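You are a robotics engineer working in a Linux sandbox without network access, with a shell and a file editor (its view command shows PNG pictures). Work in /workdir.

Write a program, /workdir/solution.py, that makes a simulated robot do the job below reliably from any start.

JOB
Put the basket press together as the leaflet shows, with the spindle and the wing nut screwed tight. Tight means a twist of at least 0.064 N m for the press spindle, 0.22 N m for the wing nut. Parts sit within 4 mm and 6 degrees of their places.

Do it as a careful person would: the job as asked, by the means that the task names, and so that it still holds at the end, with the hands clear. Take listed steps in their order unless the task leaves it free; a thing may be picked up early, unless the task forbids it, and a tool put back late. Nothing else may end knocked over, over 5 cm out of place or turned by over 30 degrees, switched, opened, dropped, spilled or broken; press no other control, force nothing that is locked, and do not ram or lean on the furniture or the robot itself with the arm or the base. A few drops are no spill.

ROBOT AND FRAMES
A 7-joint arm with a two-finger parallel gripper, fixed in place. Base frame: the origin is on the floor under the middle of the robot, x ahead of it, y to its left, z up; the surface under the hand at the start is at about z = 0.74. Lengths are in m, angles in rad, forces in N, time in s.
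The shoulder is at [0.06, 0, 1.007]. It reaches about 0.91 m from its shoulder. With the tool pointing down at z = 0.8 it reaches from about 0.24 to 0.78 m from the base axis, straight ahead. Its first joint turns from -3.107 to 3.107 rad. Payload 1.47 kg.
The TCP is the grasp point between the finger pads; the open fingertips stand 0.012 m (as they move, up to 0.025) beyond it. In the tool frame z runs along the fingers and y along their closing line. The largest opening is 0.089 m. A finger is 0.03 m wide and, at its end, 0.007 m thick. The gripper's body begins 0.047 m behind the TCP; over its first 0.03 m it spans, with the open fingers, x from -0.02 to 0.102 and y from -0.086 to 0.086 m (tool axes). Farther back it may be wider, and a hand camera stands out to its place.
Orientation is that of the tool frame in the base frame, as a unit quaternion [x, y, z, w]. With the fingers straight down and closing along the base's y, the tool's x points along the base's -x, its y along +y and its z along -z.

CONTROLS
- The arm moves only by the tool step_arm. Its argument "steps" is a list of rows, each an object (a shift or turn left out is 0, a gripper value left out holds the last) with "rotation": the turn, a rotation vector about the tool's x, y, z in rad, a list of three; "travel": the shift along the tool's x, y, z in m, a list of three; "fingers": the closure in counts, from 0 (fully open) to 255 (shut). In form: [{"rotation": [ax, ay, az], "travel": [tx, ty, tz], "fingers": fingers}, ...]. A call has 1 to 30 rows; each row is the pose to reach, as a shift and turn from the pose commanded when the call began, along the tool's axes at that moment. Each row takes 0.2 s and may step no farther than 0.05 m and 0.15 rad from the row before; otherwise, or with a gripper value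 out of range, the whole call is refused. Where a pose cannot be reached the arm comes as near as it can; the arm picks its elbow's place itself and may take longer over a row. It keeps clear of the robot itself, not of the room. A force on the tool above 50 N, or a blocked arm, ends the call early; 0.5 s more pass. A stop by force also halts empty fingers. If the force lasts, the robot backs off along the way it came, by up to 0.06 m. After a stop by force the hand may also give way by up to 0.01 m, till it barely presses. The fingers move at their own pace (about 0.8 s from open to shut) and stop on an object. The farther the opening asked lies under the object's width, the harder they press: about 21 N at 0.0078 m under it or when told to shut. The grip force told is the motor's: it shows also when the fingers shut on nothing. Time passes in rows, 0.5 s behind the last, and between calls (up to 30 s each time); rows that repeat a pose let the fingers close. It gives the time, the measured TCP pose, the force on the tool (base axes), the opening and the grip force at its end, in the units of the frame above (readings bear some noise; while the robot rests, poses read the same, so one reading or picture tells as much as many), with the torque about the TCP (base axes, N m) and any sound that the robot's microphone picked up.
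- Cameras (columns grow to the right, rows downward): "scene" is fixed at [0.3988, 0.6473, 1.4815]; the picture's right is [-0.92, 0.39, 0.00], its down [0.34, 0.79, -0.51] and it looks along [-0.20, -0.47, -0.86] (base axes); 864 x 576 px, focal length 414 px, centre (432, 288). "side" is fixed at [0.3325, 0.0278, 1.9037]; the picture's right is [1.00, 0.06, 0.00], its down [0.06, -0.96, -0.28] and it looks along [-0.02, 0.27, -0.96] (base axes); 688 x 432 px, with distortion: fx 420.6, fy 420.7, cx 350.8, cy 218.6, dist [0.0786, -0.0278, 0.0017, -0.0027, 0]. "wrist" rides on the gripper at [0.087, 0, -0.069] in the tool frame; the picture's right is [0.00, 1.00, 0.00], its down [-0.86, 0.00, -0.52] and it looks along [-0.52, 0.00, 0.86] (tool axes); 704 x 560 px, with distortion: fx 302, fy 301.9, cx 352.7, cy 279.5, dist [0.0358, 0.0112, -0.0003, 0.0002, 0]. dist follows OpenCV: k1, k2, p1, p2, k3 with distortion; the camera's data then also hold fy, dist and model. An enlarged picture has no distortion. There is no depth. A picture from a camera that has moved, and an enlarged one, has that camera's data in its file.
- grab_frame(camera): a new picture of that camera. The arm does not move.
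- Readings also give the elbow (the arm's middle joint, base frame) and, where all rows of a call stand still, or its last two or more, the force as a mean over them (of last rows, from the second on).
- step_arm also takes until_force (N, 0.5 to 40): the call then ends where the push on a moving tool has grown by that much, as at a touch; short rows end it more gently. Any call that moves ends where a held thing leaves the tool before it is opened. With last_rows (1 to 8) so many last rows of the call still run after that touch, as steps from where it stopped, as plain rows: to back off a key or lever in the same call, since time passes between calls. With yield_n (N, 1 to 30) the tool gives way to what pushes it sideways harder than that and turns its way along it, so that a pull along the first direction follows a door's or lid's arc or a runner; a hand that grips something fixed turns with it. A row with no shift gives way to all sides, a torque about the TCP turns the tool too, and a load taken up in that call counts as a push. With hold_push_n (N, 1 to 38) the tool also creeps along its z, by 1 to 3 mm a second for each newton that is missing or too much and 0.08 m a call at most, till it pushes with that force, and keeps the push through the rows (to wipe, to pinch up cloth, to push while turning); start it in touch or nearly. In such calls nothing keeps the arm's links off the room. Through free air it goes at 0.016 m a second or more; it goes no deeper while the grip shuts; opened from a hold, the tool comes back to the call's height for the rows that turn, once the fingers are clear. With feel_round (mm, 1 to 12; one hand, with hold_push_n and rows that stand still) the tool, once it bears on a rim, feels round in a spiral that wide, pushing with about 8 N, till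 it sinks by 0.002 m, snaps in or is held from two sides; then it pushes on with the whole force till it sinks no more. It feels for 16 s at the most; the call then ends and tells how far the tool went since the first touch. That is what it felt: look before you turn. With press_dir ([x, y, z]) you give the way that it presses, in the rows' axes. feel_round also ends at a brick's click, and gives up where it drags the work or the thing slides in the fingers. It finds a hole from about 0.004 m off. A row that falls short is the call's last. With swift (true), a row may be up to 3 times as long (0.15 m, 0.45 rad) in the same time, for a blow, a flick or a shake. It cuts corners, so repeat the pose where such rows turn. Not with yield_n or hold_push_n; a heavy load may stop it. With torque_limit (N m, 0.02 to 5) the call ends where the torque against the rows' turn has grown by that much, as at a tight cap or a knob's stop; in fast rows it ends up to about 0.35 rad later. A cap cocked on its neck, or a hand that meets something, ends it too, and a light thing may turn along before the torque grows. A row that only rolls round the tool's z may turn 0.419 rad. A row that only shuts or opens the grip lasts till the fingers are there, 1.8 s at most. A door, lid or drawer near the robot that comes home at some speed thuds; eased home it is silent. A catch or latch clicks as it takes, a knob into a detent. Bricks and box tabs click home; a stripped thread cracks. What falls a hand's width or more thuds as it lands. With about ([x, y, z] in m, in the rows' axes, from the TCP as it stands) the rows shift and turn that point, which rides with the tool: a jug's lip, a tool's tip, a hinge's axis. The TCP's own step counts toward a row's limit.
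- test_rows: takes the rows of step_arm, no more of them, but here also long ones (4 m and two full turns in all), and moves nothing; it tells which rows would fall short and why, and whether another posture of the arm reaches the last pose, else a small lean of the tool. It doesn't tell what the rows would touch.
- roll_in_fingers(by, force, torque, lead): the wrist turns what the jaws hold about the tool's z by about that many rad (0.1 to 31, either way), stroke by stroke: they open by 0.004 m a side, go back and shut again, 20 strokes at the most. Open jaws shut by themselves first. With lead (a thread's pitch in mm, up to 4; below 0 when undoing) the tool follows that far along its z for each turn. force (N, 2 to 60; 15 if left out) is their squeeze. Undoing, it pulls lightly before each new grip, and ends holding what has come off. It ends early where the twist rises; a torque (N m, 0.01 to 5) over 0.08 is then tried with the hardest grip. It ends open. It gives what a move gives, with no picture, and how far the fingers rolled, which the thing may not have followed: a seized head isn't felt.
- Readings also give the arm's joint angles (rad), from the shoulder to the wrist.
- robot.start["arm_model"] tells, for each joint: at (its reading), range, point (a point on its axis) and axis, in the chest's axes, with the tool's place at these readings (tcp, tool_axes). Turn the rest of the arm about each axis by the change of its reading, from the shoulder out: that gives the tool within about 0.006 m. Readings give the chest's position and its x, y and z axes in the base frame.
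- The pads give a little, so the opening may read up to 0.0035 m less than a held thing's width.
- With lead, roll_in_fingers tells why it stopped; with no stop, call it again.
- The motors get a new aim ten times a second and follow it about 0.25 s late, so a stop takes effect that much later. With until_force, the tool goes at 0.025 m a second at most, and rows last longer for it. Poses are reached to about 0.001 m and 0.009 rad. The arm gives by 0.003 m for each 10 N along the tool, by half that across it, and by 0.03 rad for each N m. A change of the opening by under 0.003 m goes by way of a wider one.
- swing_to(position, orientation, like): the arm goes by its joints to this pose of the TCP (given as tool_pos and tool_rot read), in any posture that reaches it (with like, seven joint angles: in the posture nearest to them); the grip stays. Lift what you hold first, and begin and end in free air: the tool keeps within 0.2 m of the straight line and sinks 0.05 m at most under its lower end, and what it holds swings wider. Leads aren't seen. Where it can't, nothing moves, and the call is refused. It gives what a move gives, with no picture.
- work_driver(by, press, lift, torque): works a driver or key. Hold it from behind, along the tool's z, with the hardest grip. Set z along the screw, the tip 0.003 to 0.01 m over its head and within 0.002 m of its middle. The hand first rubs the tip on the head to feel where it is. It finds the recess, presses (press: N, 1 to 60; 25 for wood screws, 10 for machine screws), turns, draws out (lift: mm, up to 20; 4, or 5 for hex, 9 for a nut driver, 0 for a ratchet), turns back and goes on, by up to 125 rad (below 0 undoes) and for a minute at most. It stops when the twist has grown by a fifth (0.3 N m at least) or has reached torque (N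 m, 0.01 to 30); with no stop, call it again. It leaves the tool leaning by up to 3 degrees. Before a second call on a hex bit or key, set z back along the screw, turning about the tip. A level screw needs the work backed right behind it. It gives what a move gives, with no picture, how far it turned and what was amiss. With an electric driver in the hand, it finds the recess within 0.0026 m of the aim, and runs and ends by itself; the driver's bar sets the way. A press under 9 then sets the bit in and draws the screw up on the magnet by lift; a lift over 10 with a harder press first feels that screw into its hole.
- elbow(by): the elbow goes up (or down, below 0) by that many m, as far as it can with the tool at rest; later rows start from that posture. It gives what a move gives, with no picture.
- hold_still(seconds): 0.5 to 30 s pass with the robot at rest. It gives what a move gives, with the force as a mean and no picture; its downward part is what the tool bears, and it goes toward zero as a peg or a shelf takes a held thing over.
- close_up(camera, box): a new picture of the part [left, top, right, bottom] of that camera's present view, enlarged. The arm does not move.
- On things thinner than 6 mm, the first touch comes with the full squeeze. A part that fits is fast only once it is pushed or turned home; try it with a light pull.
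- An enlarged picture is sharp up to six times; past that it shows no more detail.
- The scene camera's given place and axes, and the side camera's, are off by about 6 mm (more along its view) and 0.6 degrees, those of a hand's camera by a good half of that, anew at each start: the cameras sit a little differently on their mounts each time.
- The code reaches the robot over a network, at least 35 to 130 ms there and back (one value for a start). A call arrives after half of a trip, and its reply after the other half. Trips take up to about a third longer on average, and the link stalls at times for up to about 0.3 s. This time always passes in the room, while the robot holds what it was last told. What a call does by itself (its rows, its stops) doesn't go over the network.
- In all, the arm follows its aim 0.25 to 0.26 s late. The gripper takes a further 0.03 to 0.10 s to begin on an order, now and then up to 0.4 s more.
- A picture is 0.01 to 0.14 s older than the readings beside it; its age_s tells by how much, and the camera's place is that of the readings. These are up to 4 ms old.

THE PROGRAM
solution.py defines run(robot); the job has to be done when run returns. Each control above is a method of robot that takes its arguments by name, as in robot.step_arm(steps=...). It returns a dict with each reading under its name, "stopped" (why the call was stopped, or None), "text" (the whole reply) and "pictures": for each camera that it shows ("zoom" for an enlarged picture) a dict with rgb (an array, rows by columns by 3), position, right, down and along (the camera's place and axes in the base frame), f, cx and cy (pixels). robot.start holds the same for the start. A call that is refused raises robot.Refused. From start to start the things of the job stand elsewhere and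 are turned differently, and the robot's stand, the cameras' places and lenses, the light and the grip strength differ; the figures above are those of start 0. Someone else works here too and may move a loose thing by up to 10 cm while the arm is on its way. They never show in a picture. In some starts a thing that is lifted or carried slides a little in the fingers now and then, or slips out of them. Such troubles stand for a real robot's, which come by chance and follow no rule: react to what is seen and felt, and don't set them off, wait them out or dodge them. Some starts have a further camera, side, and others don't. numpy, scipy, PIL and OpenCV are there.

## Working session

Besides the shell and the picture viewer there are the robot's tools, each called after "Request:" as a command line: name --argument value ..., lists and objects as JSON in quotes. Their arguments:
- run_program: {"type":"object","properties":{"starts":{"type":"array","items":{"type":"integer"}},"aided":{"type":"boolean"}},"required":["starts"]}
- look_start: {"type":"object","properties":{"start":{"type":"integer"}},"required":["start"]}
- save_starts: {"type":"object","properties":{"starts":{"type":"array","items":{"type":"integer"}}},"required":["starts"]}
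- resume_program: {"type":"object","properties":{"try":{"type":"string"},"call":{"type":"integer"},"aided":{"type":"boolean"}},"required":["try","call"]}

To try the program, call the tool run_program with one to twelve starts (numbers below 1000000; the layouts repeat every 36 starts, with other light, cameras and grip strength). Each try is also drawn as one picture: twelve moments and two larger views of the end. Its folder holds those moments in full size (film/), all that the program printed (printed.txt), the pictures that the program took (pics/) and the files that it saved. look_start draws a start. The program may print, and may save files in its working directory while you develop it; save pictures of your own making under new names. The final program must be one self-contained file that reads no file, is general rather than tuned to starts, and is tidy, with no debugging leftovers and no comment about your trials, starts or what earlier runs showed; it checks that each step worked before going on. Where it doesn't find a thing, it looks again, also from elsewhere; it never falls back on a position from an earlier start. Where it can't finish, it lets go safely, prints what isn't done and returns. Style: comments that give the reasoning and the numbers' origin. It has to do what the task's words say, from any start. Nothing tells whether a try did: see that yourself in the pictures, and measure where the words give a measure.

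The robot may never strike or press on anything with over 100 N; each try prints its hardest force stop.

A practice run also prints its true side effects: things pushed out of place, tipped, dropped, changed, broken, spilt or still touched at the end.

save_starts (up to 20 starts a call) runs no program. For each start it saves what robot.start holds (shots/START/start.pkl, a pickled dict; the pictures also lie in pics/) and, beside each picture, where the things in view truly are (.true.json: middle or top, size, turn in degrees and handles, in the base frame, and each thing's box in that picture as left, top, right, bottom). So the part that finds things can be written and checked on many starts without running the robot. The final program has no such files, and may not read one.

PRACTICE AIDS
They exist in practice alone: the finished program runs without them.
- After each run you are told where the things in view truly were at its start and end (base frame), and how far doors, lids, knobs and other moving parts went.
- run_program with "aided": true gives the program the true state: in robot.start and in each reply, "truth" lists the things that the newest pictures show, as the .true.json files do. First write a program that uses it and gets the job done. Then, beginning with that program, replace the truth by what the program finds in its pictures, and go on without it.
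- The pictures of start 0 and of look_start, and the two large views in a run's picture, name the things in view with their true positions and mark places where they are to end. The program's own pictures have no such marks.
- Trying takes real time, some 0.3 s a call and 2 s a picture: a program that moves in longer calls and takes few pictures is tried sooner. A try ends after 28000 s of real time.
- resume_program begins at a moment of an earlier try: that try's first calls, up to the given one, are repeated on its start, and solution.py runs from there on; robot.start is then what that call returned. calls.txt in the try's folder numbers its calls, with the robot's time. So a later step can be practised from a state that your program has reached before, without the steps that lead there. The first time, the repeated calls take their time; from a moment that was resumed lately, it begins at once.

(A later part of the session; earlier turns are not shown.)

Request:
run_program --starts '[255,256,257,258,259,260,261,262,263,264,265,266]'

```text
start 255: the program ran to its end; ended at 1089 s after 594 calls; force stops 0; side effects: none; picture: runs/054_start255/film.png
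truly, at the start (base frame, m): press pan middle [0.607, 0.378, 0.773], turned 132.0 degrees; oak stave middle [0.162, 0.34, 0.801], turned -36.0 degrees; oak stave middle [0.199, 0.313, 0.801], turned -36.0 degrees; oak stave middle [0.236, 0.286, 0.801], turned -36.0 degrees; oak stave middle [0.274, 0.259, 0.801], turned -36.0 degrees; oak stave middle [0.311, 0.232, 0.801], turned -36.0 degrees; oak stave middle [0.348, 0.205, 0.801], turned -36.0 degrees; oak stave middle [0.2, 0.392, 0.801], turned -36.0 degrees; oak stave middle [0.237, 0.365, 0.801], turned -36.0 degrees; oak stave middle [0.274, 0.338, 0.801], turned -36.0 degrees; oak stave middle [0.311, 0.311, 0.801], turned -36.0 degrees; oak stave middle [0.349, 0.284, 0.801], turned -36.0 degrees; oak stave middle [0.386, 0.257, 0.801], turned -36.0 degrees; press hoop middle [0.358, 0.526, 0.747], turned -78.0 degrees; drain disc middle [0.891, 0.045, 0.752], turned 141.0 degrees; press follower middle [0.739, 0.175, 0.777], turned -53.0 degrees
truly, at the end (base frame, m): press pan middle [0.586, 0.364, 0.773], turned 132.0 degrees; oak stave middle [0.621, 0.313, 0.84], turned -138.0 degrees; oak stave middle [0.639, 0.34, 0.84], turned -108.0 degrees; oak stave middle [0.641, 0.372, 0.84], turned -78.0 degrees; oak stave middle [0.625, 0.4, 0.84], turned -48.0 degrees; oak stave middle [0.599, 0.417, 0.84], turned -18.0 degrees; oak stave middle [0.567, 0.42, 0.84], turned 12.0 degrees; oak stave middle [0.534, 0.317, 0.84], turned 132.0 degrees; oak stave middle [0.561, 0.3, 0.84], turned 162.0 degrees; oak stave middle [0.593, 0.298, 0.84], turned -168.0 degrees; oak stave middle [0.539, 0.405, 0.84], turned 42.0 degrees; oak stave middle [0.521, 0.378, 0.84], turned 72.0 degrees; oak stave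 middle [0.52, 0.346, 0.84], turned 102.0 degrees; press hoop middle [0.581, 0.36, 0.886], turned 132.0 degrees; drain disc middle [0.58, 0.359, 0.797], turned -178.0 degrees; press follower middle [0.581, 0.36, 0.846], turned 4.0 degrees
The press is put together.

start 256: the program ran to its end; ended at 1025 s after 575 calls; force stops 0; side effects: none; picture: runs/054_start256/film.png
truly, at the start (base frame, m): press pan middle [0.561, 0.265, 0.773], turned -38.0 degrees; oak stave middle [0.094, 0.425, 0.801], turned -42.0 degrees; oak stave middle [0.128, 0.395, 0.801], turned -42.0 degrees; oak stave middle [0.163, 0.364, 0.801], turned -42.0 degrees; oak stave middle [0.197, 0.334, 0.801], turned -42.0 degrees; oak stave middle [0.232, 0.303, 0.801], turned -42.0 degrees; oak stave middle [0.266, 0.272, 0.801], turned -42.0 degrees; oak stave middle [0.137, 0.473, 0.801], turned -42.0 degrees; oak stave middle [0.171, 0.443, 0.801], turned -42.0 degrees; oak stave middle [0.205, 0.412, 0.801], turned -42.0 degrees; oak stave middle [0.24, 0.381, 0.801], turned -42.0 degrees; oak stave middle [0.274, 0.351, 0.801], turned -42.0 degrees; oak stave middle [0.308, 0.32, 0.801], turned -42.0 degrees; press hoop middle [0.461, 0.512, 0.747], turned 65.0 degrees; drain disc middle [0.92, -0.019, 0.752], turned -87.0 degrees; press follower middle [0.746, 0.138, 0.777], turned -123.0 degrees
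truly, at the end (base frame, m): press pan middle [0.561, 0.265, 0.773], turned -38.0 degrees; oak stave middle [0.558, 0.21, 0.84], turned 172.0 degrees; oak stave middle [0.615, 0.234, 0.84], turned -128.0 degrees; oak stave middle [0.574, 0.333, 0.84], turned 172.0 degrees; oak stave middle [0.627, 0.263, 0.84], turned -98.0 degrees; oak stave middle [0.604, 0.32, 0.84], turned 142.0 degrees; oak stave middle [0.623, 0.294, 0.84], turned -68.0 degrees; oak stave middle [0.508, 0.248, 0.84], turned -68.0 degrees; oak stave middle [0.528, 0.223, 0.84], turned 142.0 degrees; oak stave middle [0.505, 0.28, 0.84], turned -98.0 degrees; oak stave middle [0.517, 0.31, 0.84], turned -128.0 degrees; oak stave middle [0.589, 0.214, 0.84], turned -158.0 degrees; oak stave middle [0.542, 0.329, 0.84], turned 23.0 degrees; press hoop middle [0.565, 0.272, 0.886], turned -38.0 degrees; drain disc middle [0.566, 0.272, 0.797], turned -61.0 degrees; press follower middle [0.566, 0.271, 0.846], turned -71.0 degrees
The press is put together.

start 257: the program ran to its end; ended at 1049 s after 595 calls; force stops 0; side effects: none; picture: runs/054_start257/film.png
truly, at the start (base frame, m): press pan middle [0.521, 0.263, 0.773], turned -37.0 degrees; oak stave middle [0.108, 0.421, 0.801], turned -51.0 degrees; oak stave middle [0.137, 0.385, 0.801], turned -51.0 degrees; oak stave middle [0.166, 0.349, 0.801], turned -51.0 degrees; oak stave middle [0.195, 0.313, 0.801], turned -51.0 degrees; oak stave middle [0.223, 0.277, 0.801], turned -51.0 degrees; oak stave middle [0.252, 0.241, 0.801], turned -51.0 degrees; oak stave middle [0.158, 0.461, 0.801], turned -51.0 degrees; oak stave middle [0.187, 0.425, 0.801], turned -51.0 degrees; oak stave middle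 [0.216, 0.389, 0.801], turned -51.0 degrees; oak stave middle [0.245, 0.353, 0.801], turned -51.0 degrees; oak stave middle [0.273, 0.317, 0.801], turned -51.0 degrees; oak stave middle [0.302, 0.281, 0.801], turned -51.0 degrees; press hoop middle [0.375, 0.473, 0.747], turned -107.0 degrees; drain disc middle [0.873, -0.05, 0.752], turned -163.0 degrees; press follower middle [0.788, 0.069, 0.777], turned -131.0 degrees
truly, at the end (base frame, m): press pan middle [0.521, 0.263, 0.773], turned -37.0 degrees; oak stave middle [0.465, 0.277, 0.84], turned -98.0 degrees; oak stave middle [0.55, 0.213, 0.84], turned -157.0 degrees; oak stave middle [0.534, 0.331, 0.84], turned 173.0 degrees; oak stave middle [0.588, 0.262, 0.84], turned -97.0 degrees; oak stave middle [0.563, 0.319, 0.84], turned 143.0 degrees; oak stave middle [0.583, 0.294, 0.84], turned -67.0 degrees; oak stave middle [0.469, 0.245, 0.84], turned -67.0 degrees; oak stave middle [0.489, 0.22, 0.84], turned 143.0 degrees; oak stave middle [0.518, 0.208, 0.84], turned 172.0 degrees; oak stave middle [0.477, 0.307, 0.84], turned -127.0 degrees; oak stave middle [0.502, 0.327, 0.84], turned -157.0 degrees; oak stave middle [0.575, 0.232, 0.84], turned -127.0 degrees; press hoop middle [0.527, 0.269, 0.886], turned 143.0 degrees; drain disc middle [0.527, 0.269, 0.797], turned -111.0 degrees; press follower middle [0.526, 0.269, 0.846], turned -109.0 degrees
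the drain disc: the fingers missed the drain disc
the drain disc: the drain disc has moved
The press is put together.

start 258: the program ran to its end; ended at 1018 s after 567 calls; force stops 0; side effects: none; picture: runs/054_start258/film.png
truly, at the start (base frame, m): press pan middle [0.523, 0.279, 0.773], turned -48.0 degrees; oak stave middle [0.104, 0.423, 0.801], turned -51.0 degrees; oak stave middle [0.133, 0.387, 0.801], turned -51.0 degrees; oak stave middle [0.162, 0.352, 0.801], turned -51.0 degrees; oak stave middle [0.19, 0.316, 0.801], turned -51.0 degrees; oak stave middle [0.219, 0.28, 0.801], turned -51.0 degrees; oak stave middle [0.248, 0.244, 0.801], turned -51.0 degrees; oak stave middle [0.154, 0.463, 0.801], turned -51.0 degrees; oak stave middle [0.183, 0.428, 0.801], turned -51.0 degrees; oak stave middle [0.211, 0.392, 0.801], turned -51.0 degrees; oak stave middle [0.24, 0.356, 0.801], turned -51.0 degrees; oak stave middle [0.269, 0.32, 0.801], turned -51.0 degrees; oak stave middle [0.298, 0.284, 0.801], turned -51.0 degrees; press hoop middle [0.48, 0.543, 0.747], turned -153.0 degrees; drain disc middle [0.888, 0.007, 0.752], turned -102.0 degrees; press follower middle [0.758, 0.153, 0.777], turned -34.0 degrees
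truly, at the end (base frame, m): press pan middle [0.523, 0.279, 0.773], turned -48.0 degrees; oak stave middle [0.51, 0.226, 0.84], turned 162.0 degrees; oak stave middle [0.488, 0.331, 0.84], turned -138.0 degrees; oak stave middle [0.588, 0.265, 0.84], turned -108.0 degrees; oak stave middle [0.548, 0.343, 0.84], turned 162.0 degrees; oak stave middle [0.59, 0.297, 0.84], turned -78.0 degrees; oak stave middle [0.575, 0.326, 0.84], turned 132.0 degrees; oak stave middle [0.484, 0.243, 0.84], turned 131.0 degrees; oak stave middle [0.469, 0.272, 0.84], turned -78.0 degrees; oak stave middle [0.471, 0.304, 0.84], turned -108.0 degrees; oak stave middle [0.542, 0.224, 0.84], turned -168.0 degrees; oak stave middle [0.571, 0.238, 0.84], turned -138.0 degrees; oak stave middle [0.517, 0.345, 0.84], turned -168.0 degrees; press hoop middle [0.529, 0.284, 0.886], turned 132.0 degrees; drain disc middle [0.53, 0.284, 0.797], turned -46.0 degrees; press follower middle [0.529, 0.284, 0.846], turned 38.0 degrees
The press is put together.

start 259: the program ran to its end; ended at 1048 s after 583 calls; force stops 0; side effects: none; picture: runs/054_start259/film.png
truly, at the start (base frame, m): press pan middle [0.574, 0.195, 0.773], turned -44.0 degrees; oak stave middle [0.164, 0.363, 0.801], turned -50.0 degrees; oak stave middle [0.194, 0.327, 0.801], turned -50.0 degrees; oak stave middle [0.223, 0.292, 0.801], turned -50.0 degrees; oak stave middle [0.253, 0.257, 0.801], turned -50.0 degrees; oak stave middle [0.282, 0.221, 0.801], turned -50.0 degrees; oak stave middle [0.312, 0.186, 0.801], turned -50.0 degrees; oak stave middle [0.213, 0.404, 0.801], turned -50.0 degrees; oak stave middle [0.243, 0.368, 0.801], turned -50.0 degrees; oak stave middle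 [0.272, 0.333, 0.801], turned -50.0 degrees; oak stave middle [0.302, 0.298, 0.801], turned -50.0 degrees; oak stave middle [0.331, 0.263, 0.801], turned -50.0 degrees; oak stave middle [0.361, 0.227, 0.801], turned -50.0 degrees; press hoop middle [0.408, 0.46, 0.747], turned -168.0 degrees; drain disc middle [0.877, 0.018, 0.752], turned 57.0 degrees; press follower middle [0.769, 0.119, 0.777], turned -38.0 degrees
truly, at the end (base frame, m): press pan middle [0.573, 0.195, 0.773], turned -44.0 degrees; oak stave middle [0.562, 0.261, 0.84], turned -164.0 degrees; oak stave middle [0.624, 0.158, 0.84], turned -135.0 degrees; oak stave middle [0.594, 0.261, 0.84], turned 166.0 degrees; oak stave middle [0.639, 0.186, 0.84], turned -104.0 degrees; oak stave middle [0.622, 0.246, 0.84], turned 136.0 degrees; oak stave middle [0.639, 0.218, 0.84], turned 106.0 degrees; oak stave middle [0.52, 0.184, 0.84], turned -74.0 degrees; oak stave middle [0.535, 0.156, 0.84], turned 136.0 degrees; oak stave middle [0.519, 0.216, 0.84], turned -104.0 degrees; oak stave middle [0.564, 0.141, 0.84], turned 166.0 degrees; oak stave middle [0.535, 0.244, 0.84], turned 46.0 degrees; oak stave middle [0.596, 0.142, 0.84], turned 16.0 degrees; press hoop middle [0.579, 0.201, 0.886], turned 135.0 degrees; drain disc middle [0.579, 0.201, 0.797], turned 73.0 degrees; press follower middle [0.579, 0.201, 0.846], turned 8.0 degrees
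The press is put together.

start 260: the program ran to its end; ended at 685 s after 378 calls; force stops 0; side effects: none; picture: runs/054_start260/film.png
truly, at the start (base frame, m): press pan middle [0.555, 0.014, 0.773], turned -94.0 degrees; oak stave middle [0.436, 0.411, 0.801], turned -102.0 degrees; oak stave middle [0.426, 0.366, 0.801], turned -102.0 degrees; oak stave middle [0.416, 0.321, 0.801], turned -102.0 degrees; oak stave middle [0.406, 0.276, 0.801], turned -102.0 degrees; oak stave middle [0.397, 0.231, 0.801], turned -102.0 degrees; oak stave middle [0.387, 0.186, 0.801], turned -102.0 degrees; oak stave middle [0.498, 0.397, 0.801], turned -102.0 degrees; oak stave middle [0.489, 0.353, 0.801], turned -102.0 degrees; oak stave middle [0.479, 0.308, 0.801], turned -102.0 degrees; oak stave middle [0.469, 0.263, 0.801], turned -102.0 degrees; oak stave middle [0.459, 0.218, 0.801], turned -102.0 degrees; oak stave middle [0.449, 0.173, 0.801], turned -102.0 degrees; press hoop middle [0.658, 0.3, 0.747], turned 67.0 degrees; drain disc middle [0.663, -0.426, 0.752], turned 168.0 degrees; press follower middle [0.6, -0.178, 0.777], turned -110.0 degrees
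truly, at the end (base frame, m): press pan middle [0.555, 0.014, 0.773], turned -94.0 degrees; oak stave middle [0.507, -0.015, 0.84], turned 116.0 degrees; oak stave middle [0.536, 0.068, 0.84], turned -154.0 degrees; oak stave middle [0.567, 0.075, 0.84], turned 176.0 degrees; oak stave middle [0.597, 0.065, 0.84], turned 146.0 degrees; oak stave middle [0.619, 0.041, 0.84], turned 116.0 degrees; oak stave middle [0.625, 0.009, 0.84], turned -94.0 degrees; oak stave middle [0.501, 0.017, 0.84], turned -93.0 degrees; oak stave middle [0.512, 0.047, 0.84], turned -124.0 degrees; oak stave middle [0.529, -0.039, 0.84], turned 146.0 degrees; oak stave middle [0.559, -0.049, 0.84], turned 176.0 degrees; oak stave middle [0.591, -0.042, 0.84], turned -153.0 degrees; oak stave middle [0.615, -0.021, 0.84], turned -123.0 degrees; press hoop middle [0.564, 0.013, 0.886], turned 87.0 degrees; drain disc middle [0.564, 0.013, 0.797], turned -120.0 degrees; press follower middle [0.564, 0.013, 0.846], turned -98.0 degrees
the lower block: the arm fell short
the lower block: the arm fell short
the lower block: the arm fell short
the lower block: the arm fell short
the lower block: the arm fell short
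the lower block: the arm fell short
the lower block: the arm fell short
the lower block: the arm fell short
the lower block: the arm fell short
the lower block: the arm fell short
Stopped: too many mishaps with the lower block. Not done: the lower block, the upper block, the washer, the wing nut, tightening the wing nut, the last look.

start 261: the program ran to its end; ended at 1012 s after 561 calls; force stops 0; side effects: none; picture: runs/054_start261/film.png
truly, at the start (base frame, m): press pan middle [0.598, 0.193, 0.773], turned -47.0 degrees; oak stave middle [0.225, 0.403, 0.801], turned -63.0 degrees; oak stave middle [0.246, 0.361, 0.801], turned -63.0 degrees; oak stave middle [0.266, 0.32, 0.801], turned -63.0 degrees; oak stave middle [0.287, 0.279, 0.801], turned -63.0 degrees; oak stave middle [0.308, 0.238, 0.801], turned -63.0 degrees; oak stave middle [0.328, 0.197, 0.801], turned -63.0 degrees; oak stave middle [0.282, 0.431, 0.801], turned -63.0 degrees; oak stave middle [0.303, 0.39, 0.801], turned -63.0 degrees; oak stave middle [0.324, 0.349, 0.801], turned -63.0 degrees; oak stave middle [0.344, 0.308, 0.801], turned -63.0 degrees; oak stave middle [0.365, 0.267, 0.801], turned -63.0 degrees; oak stave middle [0.385, 0.226, 0.801], turned -63.0 degrees; press hoop middle [0.521, 0.468, 0.747], turned 134.0 degrees; drain disc middle [0.928, 0.032, 0.752], turned -58.0 degrees; press follower middle [0.763, -0.01, 0.777], turned -59.0 degrees
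truly, at the end (base frame, m): press pan middle [0.598, 0.193, 0.773], turned -47.0 degrees; oak stave middle [0.586, 0.139, 0.84], turned 163.0 degrees; oak stave middle [0.619, 0.138, 0.84], turned -167.0 degrees; oak stave middle [0.622, 0.258, 0.84], turned 163.0 degrees; oak stave middle [0.664, 0.181, 0.84], turned -107.0 degrees; oak stave middle [0.65, 0.241, 0.84], turned 133.0 degrees; oak stave middle [0.664, 0.212, 0.84], turned -77.0 degrees; oak stave middle [0.544, 0.184, 0.84], turned -77.0 degrees; oak stave middle [0.559, 0.156, 0.84], turned 133.0 degrees; oak stave middle [0.545, 0.216, 0.84], turned -107.0 degrees; oak stave middle [0.562, 0.244, 0.84], turned -137.0 degrees; oak stave middle [0.59, 0.259, 0.84], turned -167.0 degrees; oak stave middle [0.647, 0.154, 0.84], turned -137.0 degrees; press hoop middle [0.604, 0.198, 0.886], turned -46.0 degrees; drain disc middle [0.604, 0.198, 0.797], turned -30.0 degrees; press follower middle [0.605, 0.199, 0.846], turned -46.0 degrees
The press is put together.

start 262: the program ran to its end; ended at 1037 s after 585 calls; force stops 0; side effects: none; picture: runs/054_start262/film.png
truly, at the start (base frame, m): press pan middle [0.367, 0.444, 0.773], turned -45.0 degrees; oak stave middle [-0.016, 0.684, 0.801], turned -61.0 degrees; oak stave middle [0.006, 0.644, 0.801], turned -61.0 degrees; oak stave middle [0.028, 0.604, 0.801], turned -61.0 degrees; oak stave middle [0.05, 0.563, 0.801], turned -61.0 degrees; oak stave middle [0.073, 0.523, 0.801], turned -61.0 degrees; oak stave middle [0.095, 0.483, 0.801], turned -61.0 degrees; oak stave middle [0.04, 0.715, 0.801], turned -61.0 degrees; oak stave middle [0.062, 0.675, 0.801], turned -61.0 degrees; oak stave middle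 [0.084, 0.634, 0.801], turned -61.0 degrees; oak stave middle [0.106, 0.594, 0.801], turned -61.0 degrees; oak stave middle [0.129, 0.554, 0.801], turned -61.0 degrees; oak stave middle [0.151, 0.514, 0.801], turned -61.0 degrees; press hoop middle [0.279, 0.689, 0.747], turned -23.0 degrees; drain disc middle [0.652, 0.257, 0.752], turned 51.0 degrees; press follower middle [0.554, 0.362, 0.777], turned -38.0 degrees
truly, at the end (base frame, m): press pan middle [0.367, 0.445, 0.773], turned -45.0 degrees; oak stave middle [0.356, 0.391, 0.84], turned 165.0 degrees; oak stave middle [0.388, 0.39, 0.84], turned -165.0 degrees; oak stave middle [0.416, 0.406, 0.84], turned -135.0 degrees; oak stave middle [0.432, 0.434, 0.84], turned -105.0 degrees; oak stave middle [0.432, 0.466, 0.84], turned -75.0 degrees; oak stave middle [0.416, 0.493, 0.84], turned -45.0 degrees; oak stave middle [0.329, 0.406, 0.84], turned -45.0 degrees; oak stave middle [0.312, 0.434, 0.84], turned -75.0 degrees; oak stave middle [0.312, 0.467, 0.84], turned -105.0 degrees; oak stave middle [0.329, 0.494, 0.84], turned -135.0 degrees; oak stave middle [0.357, 0.51, 0.84], turned -165.0 degrees; oak stave middle [0.388, 0.51, 0.84], turned 165.0 degrees; press hoop middle [0.372, 0.451, 0.886], turned -45.0 degrees; drain disc middle [0.373, 0.451, 0.797], turned 80.0 degrees; press follower middle [0.373, 0.451, 0.846], turned -23.0 degrees
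The press is put together.

start 263: the program ran to its end; ended at 1162 s after 619 calls; force stops 0; side effects: none; picture: runs/054_start263/film.png
truly, at the start (base frame, m): press pan middle [0.506, 0.299, 0.773], turned -40.0 degrees; oak stave middle [0.049, 0.46, 0.801], turned -39.0 degrees; oak stave middle [0.085, 0.431, 0.801], turned -39.0 degrees; oak stave middle [0.12, 0.402, 0.801], turned -39.0 degrees; oak stave middle [0.156, 0.373, 0.801], turned -39.0 degrees; oak stave middle [0.192, 0.344, 0.801], turned -39.0 degrees; oak stave middle [0.227, 0.315, 0.801], turned -39.0 degrees; oak stave middle [0.09, 0.51, 0.801], turned -39.0 degrees; oak stave middle [0.125, 0.481, 0.801], turned -39.0 degrees; oak stave middle [0.161, 0.451, 0.801], turned -39.0 degrees; oak stave middle [0.196, 0.422, 0.801], turned -39.0 degrees; oak stave middle [0.232, 0.393, 0.801], turned -39.0 degrees; oak stave middle [0.268, 0.364, 0.801], turned -39.0 degrees; press hoop middle [0.321, 0.575, 0.747], turned 177.0 degrees; drain disc middle [0.807, 0.092, 0.752], turned 45.0 degrees; press follower middle [0.692, 0.212, 0.777], turned -42.0 degrees
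truly, at the end (base frame, m): press pan middle [0.506, 0.3, 0.773], turned -40.0 degrees; oak stave middle [0.501, 0.245, 0.84], turned 171.0 degrees; oak stave middle [0.533, 0.248, 0.84], turned -160.0 degrees; oak stave middle [0.522, 0.367, 0.84], turned 170.0 degrees; oak stave middle [0.572, 0.295, 0.84], turned -100.0 degrees; oak stave middle [0.551, 0.353, 0.84], turned 140.0 degrees; oak stave middle [0.569, 0.327, 0.84], turned -70.0 degrees; oak stave middle [0.453, 0.284, 0.84], turned -70.0 degrees; oak stave middle [0.472, 0.258, 0.84], turned 140.0 degrees; oak stave middle [0.45, 0.316, 0.84], turned -100.0 degrees; oak stave middle [0.464, 0.346, 0.84], turned -130.0 degrees; oak stave middle [0.49, 0.364, 0.84], turned -160.0 degrees; oak stave middle [0.559, 0.266, 0.84], turned -129.0 degrees; press hoop middle [0.51, 0.306, 0.886], turned 140.0 degrees; drain disc middle [0.511, 0.306, 0.797], turned 80.0 degrees; press follower middle [0.511, 0.306, 0.846], turned 6.0 degrees
the wing nut: stopped in row 7: the held thing left the tool
The press is put together.

start 264: the program ran to its end; ended at 1002 s after 554 calls; force stops 0; side effects: none; picture: runs/054_start264/film.png
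truly, at the start (base frame, m): press pan middle [0.523, 0.264, 0.773], turned -45.0 degrees; oak stave middle [0.146, 0.454, 0.801], turned -60.0 degrees; oak stave middle [0.17, 0.415, 0.801], turned -60.0 degrees; oak stave middle [0.193, 0.375, 0.801], turned -60.0 degrees; oak stave middle [0.216, 0.335, 0.801], turned -60.0 degrees; oak stave middle [0.239, 0.296, 0.801], turned -60.0 degrees; oak stave middle [0.263, 0.256, 0.801], turned -60.0 degrees; oak stave middle [0.202, 0.487, 0.801], turned -60.0 degrees; oak stave middle [0.225, 0.447, 0.801], turned -60.0 degrees; oak stave middle [0.248, 0.407, 0.801], turned -60.0 degrees; oak stave middle [0.271, 0.368, 0.801], turned -60.0 degrees; oak stave middle [0.295, 0.328, 0.801], turned -60.0 degrees; oak stave middle [0.318, 0.288, 0.801], turned -60.0 degrees; press hoop middle [0.37, 0.548, 0.747], turned -32.0 degrees; drain disc middle [0.811, 0.032, 0.752], turned 29.0 degrees; press follower middle [0.685, 0.134, 0.777], turned 145.0 degrees
truly, at the end (base frame, m): press pan middle [0.523, 0.264, 0.773], turned -45.0 degrees; oak stave middle [0.469, 0.285, 0.84], turned -105.0 degrees; oak stave middle [0.485, 0.313, 0.84], turned -135.0 degrees; oak stave middle [0.573, 0.226, 0.84], turned -135.0 degrees; oak stave middle [0.589, 0.254, 0.84], turned -105.0 degrees; oak stave middle [0.573, 0.314, 0.84], turned 135.0 degrees; oak stave middle [0.589, 0.285, 0.84], turned -75.0 degrees; oak stave middle [0.469, 0.253, 0.84], turned -75.0 degrees; oak stave middle [0.485, 0.226, 0.84], turned 135.0 degrees; oak stave middle [0.514, 0.21, 0.84], turned 165.0 degrees; oak stave middle [0.545, 0.21, 0.84], turned -165.0 degrees; oak stave middle [0.512, 0.329, 0.84], turned -165.0 degrees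; oak stave middle [0.545, 0.329, 0.84], turned 165.0 degrees; press hoop middle [0.529, 0.27, 0.886], turned 135.0 degrees; drain disc middle [0.529, 0.27, 0.797], turned 58.0 degrees; press follower middle [0.53, 0.27, 0.846], turned 145.0 degrees
The press is put together.

start 265: the program ran to its end; ended at 1039 s after 565 calls; force stops 0; side effects: none; picture: runs/054_start265/film.png
truly, at the start (base frame, m): press pan middle [0.477, -0.23, 0.773], turned -92.0 degrees; oak stave middle [0.333, 0.2, 0.801], turned -89.0 degrees; oak stave middle [0.334, 0.154, 0.801], turned -89.0 degrees; oak stave middle [0.334, 0.108, 0.801], turned -89.0 degrees; oak stave middle [0.335, 0.062, 0.801], turned -89.0 degrees; oak stave middle [0.336, 0.016, 0.801], turned -89.0 degrees; oak stave middle [0.336, -0.03, 0.801], turned -89.0 degrees; oak stave middle [0.397, 0.201, 0.801], turned -89.0 degrees; oak stave middle [0.397, 0.155, 0.801], turned -89.0 degrees; oak stave middle [0.398, 0.109, 0.801], turned -89.0 degrees; oak stave middle [0.399, 0.063, 0.801], turned -89.0 degrees; oak stave middle [0.4, 0.017, 0.801], turned -89.0 degrees; oak stave middle [0.4, -0.029, 0.801], turned -89.0 degrees; press hoop middle [0.574, 0.04, 0.747], turned 134.0 degrees; drain disc middle [0.554, -0.63, 0.752], turned 7.0 degrees; press follower middle [0.581, -0.472, 0.777], turned -172.0 degrees
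truly, at the end (base frame, m): press pan middle [0.477, -0.23, 0.773], turned -92.0 degrees; oak stave middle [0.518, -0.178, 0.84], turned 148.0 degrees; oak stave middle [0.482, -0.292, 0.84], turned 177.0 degrees; oak stave middle [0.54, -0.201, 0.84], turned 118.0 degrees; oak stave middle [0.513, -0.285, 0.84], turned -153.0 degrees; oak stave middle [0.537, -0.264, 0.84], turned -122.0 degrees; oak stave middle [0.547, -0.233, 0.84], turned -93.0 degrees; oak stave middle [0.433, -0.197, 0.84], turned -123.0 degrees; oak stave middle [0.423, -0.228, 0.84], turned 87.0 degrees; oak stave middle [0.456, -0.175, 0.84], turned -152.0 degrees; oak stave middle [0.43, -0.259, 0.84], turned 118.0 degrees; oak stave middle [0.451, -0.283, 0.84], turned 147.0 degrees; oak stave middle [0.488, -0.168, 0.84], turned -3.0 degrees; press hoop middle [0.486, -0.23, 0.886], turned 88.0 degrees; drain disc middle [0.485, -0.23, 0.797], turned 18.0 degrees; press follower middle [0.485, -0.231, 0.846], turned -129.0 degrees
The press is put together.

start 266: the program ran to its end; ended at 999 s after 511 calls; force stops 0; side effects: none; picture: runs/054_start266/film.png
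truly, at the start (base frame, m): press pan middle [0.491, 0.251, 0.773], turned -48.0 degrees; oak stave middle [0.094, 0.479, 0.801], turned -58.0 degrees; oak stave middle [0.119, 0.44, 0.801], turned -58.0 degrees; oak stave middle [0.143, 0.401, 0.801], turned -58.0 degrees; oak stave middle [0.168, 0.362, 0.801], turned -58.0 degrees; oak stave middle [0.193, 0.323, 0.801], turned -58.0 degrees; oak stave middle [0.217, 0.284, 0.801], turned -58.0 degrees; oak stave middle [0.148, 0.513, 0.801], turned -58.0 degrees; oak stave middle [0.173, 0.474, 0.801], turned -58.0 degrees; oak stave middle [0.198, 0.435, 0.801], turned -58.0 degrees; oak stave middle [0.222, 0.396, 0.801], turned -58.0 degrees; oak stave middle [0.247, 0.358, 0.801], turned -58.0 degrees; oak stave middle [0.272, 0.319, 0.801], turned -58.0 degrees; press hoop middle [0.372, 0.536, 0.747], turned -14.0 degrees; drain disc middle [0.83, 0.063, 0.752], turned 119.0 degrees; press follower middle [0.706, 0.154, 0.777], turned 35.0 degrees
truly, at the end (base frame, m): press pan middle [0.491, 0.251, 0.773], turned -48.0 degrees; oak stave middle [0.451, 0.215, 0.84], turned 132.0 degrees; oak stave middle [0.51, 0.196, 0.84], turned -168.0 degrees; oak stave middle [0.538, 0.211, 0.84], turned -138.0 degrees; oak stave middle [0.516, 0.315, 0.84], turned 162.0 degrees; oak stave middle [0.558, 0.27, 0.84], turned -78.0 degrees; oak stave middle [0.543, 0.298, 0.84], turned 132.0 degrees; oak stave middle [0.437, 0.244, 0.84], turned -78.0 degrees; oak stave middle [0.478, 0.198, 0.84], turned 162.0 degrees; oak stave middle [0.438, 0.276, 0.84], turned -108.0 degrees; oak stave middle [0.456, 0.303, 0.84], turned -138.0 degrees; oak stave middle [0.485, 0.317, 0.84], turned -168.0 degrees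; oak stave middle [0.556, 0.238, 0.84], turned -108.0 degrees; press hoop middle [0.497, 0.257, 0.886], turned -48.0 degrees; drain disc middle [0.497, 0.257, 0.797], turned 146.0 degrees; press follower middle [0.498, 0.257, 0.846], turned 78.0 degrees
stave 10: the stave doesn't sit in the fingers as it was taken
stave 10: the stave doesn't sit in the fingers as it was taken
the wing nut: stopped in row 8: the held thing left the tool
Stopped: the wing nut stands where the hand can't take it. Not done: the wing nut, tightening the wing nut, the last look.
```

```bash
cd /workdir; ls runs | tail -30; cat runs/054_start260/printed.txt; cat runs/054_start266/printed.txt; wc -l dev/src/*
```

```text
052_start238
052_start239
052_start240
052_start241
052_start242
052_start243
053_start235
053_start244
053_start245
053_start246
053_start247
053_start248
053_start249
053_start250
053_start251
053_start252
053_start253
053_start254
054_start255
054_start256
054_start257
054_start258
054_start259
054_start260
054_start261
054_start262
054_start263
054_start264
054_start265
054_start266
the lower block: the arm fell short
the lower block: the arm fell short
the lower block: the arm fell short
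the lower block: the arm fell short
the lower block: the arm fell short
the lower block: the arm fell short
the lower block: the arm fell short
the lower block: the arm fell short
the lower block: the arm fell short
the lower block: the arm fell short
Stopped: too many mishaps with the lower block. Not done: the lower block, the upper block, the washer, the wing nut, tightening the wing nut, the last look.
stave 10: the stave doesn't sit in the fingers as it was taken
stave 10: the stave doesn't sit in the fingers as it was taken
the wing nut: stopped in row 8: the held thing left the tool
Stopped: the wing nut stands where the hand can't take it. Not done: the wing nut, tightening the wing nut, the last look.
   201 dev/src/10_geometry.py
   266 dev/src/20_parts.py
   316 dev/src/30_vision.py
   304 dev/src/40_bench.py
   156 dev/src/50_arm.py
   368 dev/src/60_plan.py
   431 dev/src/70_job.py
   255 dev/src/80_press.py
  2297 total
```

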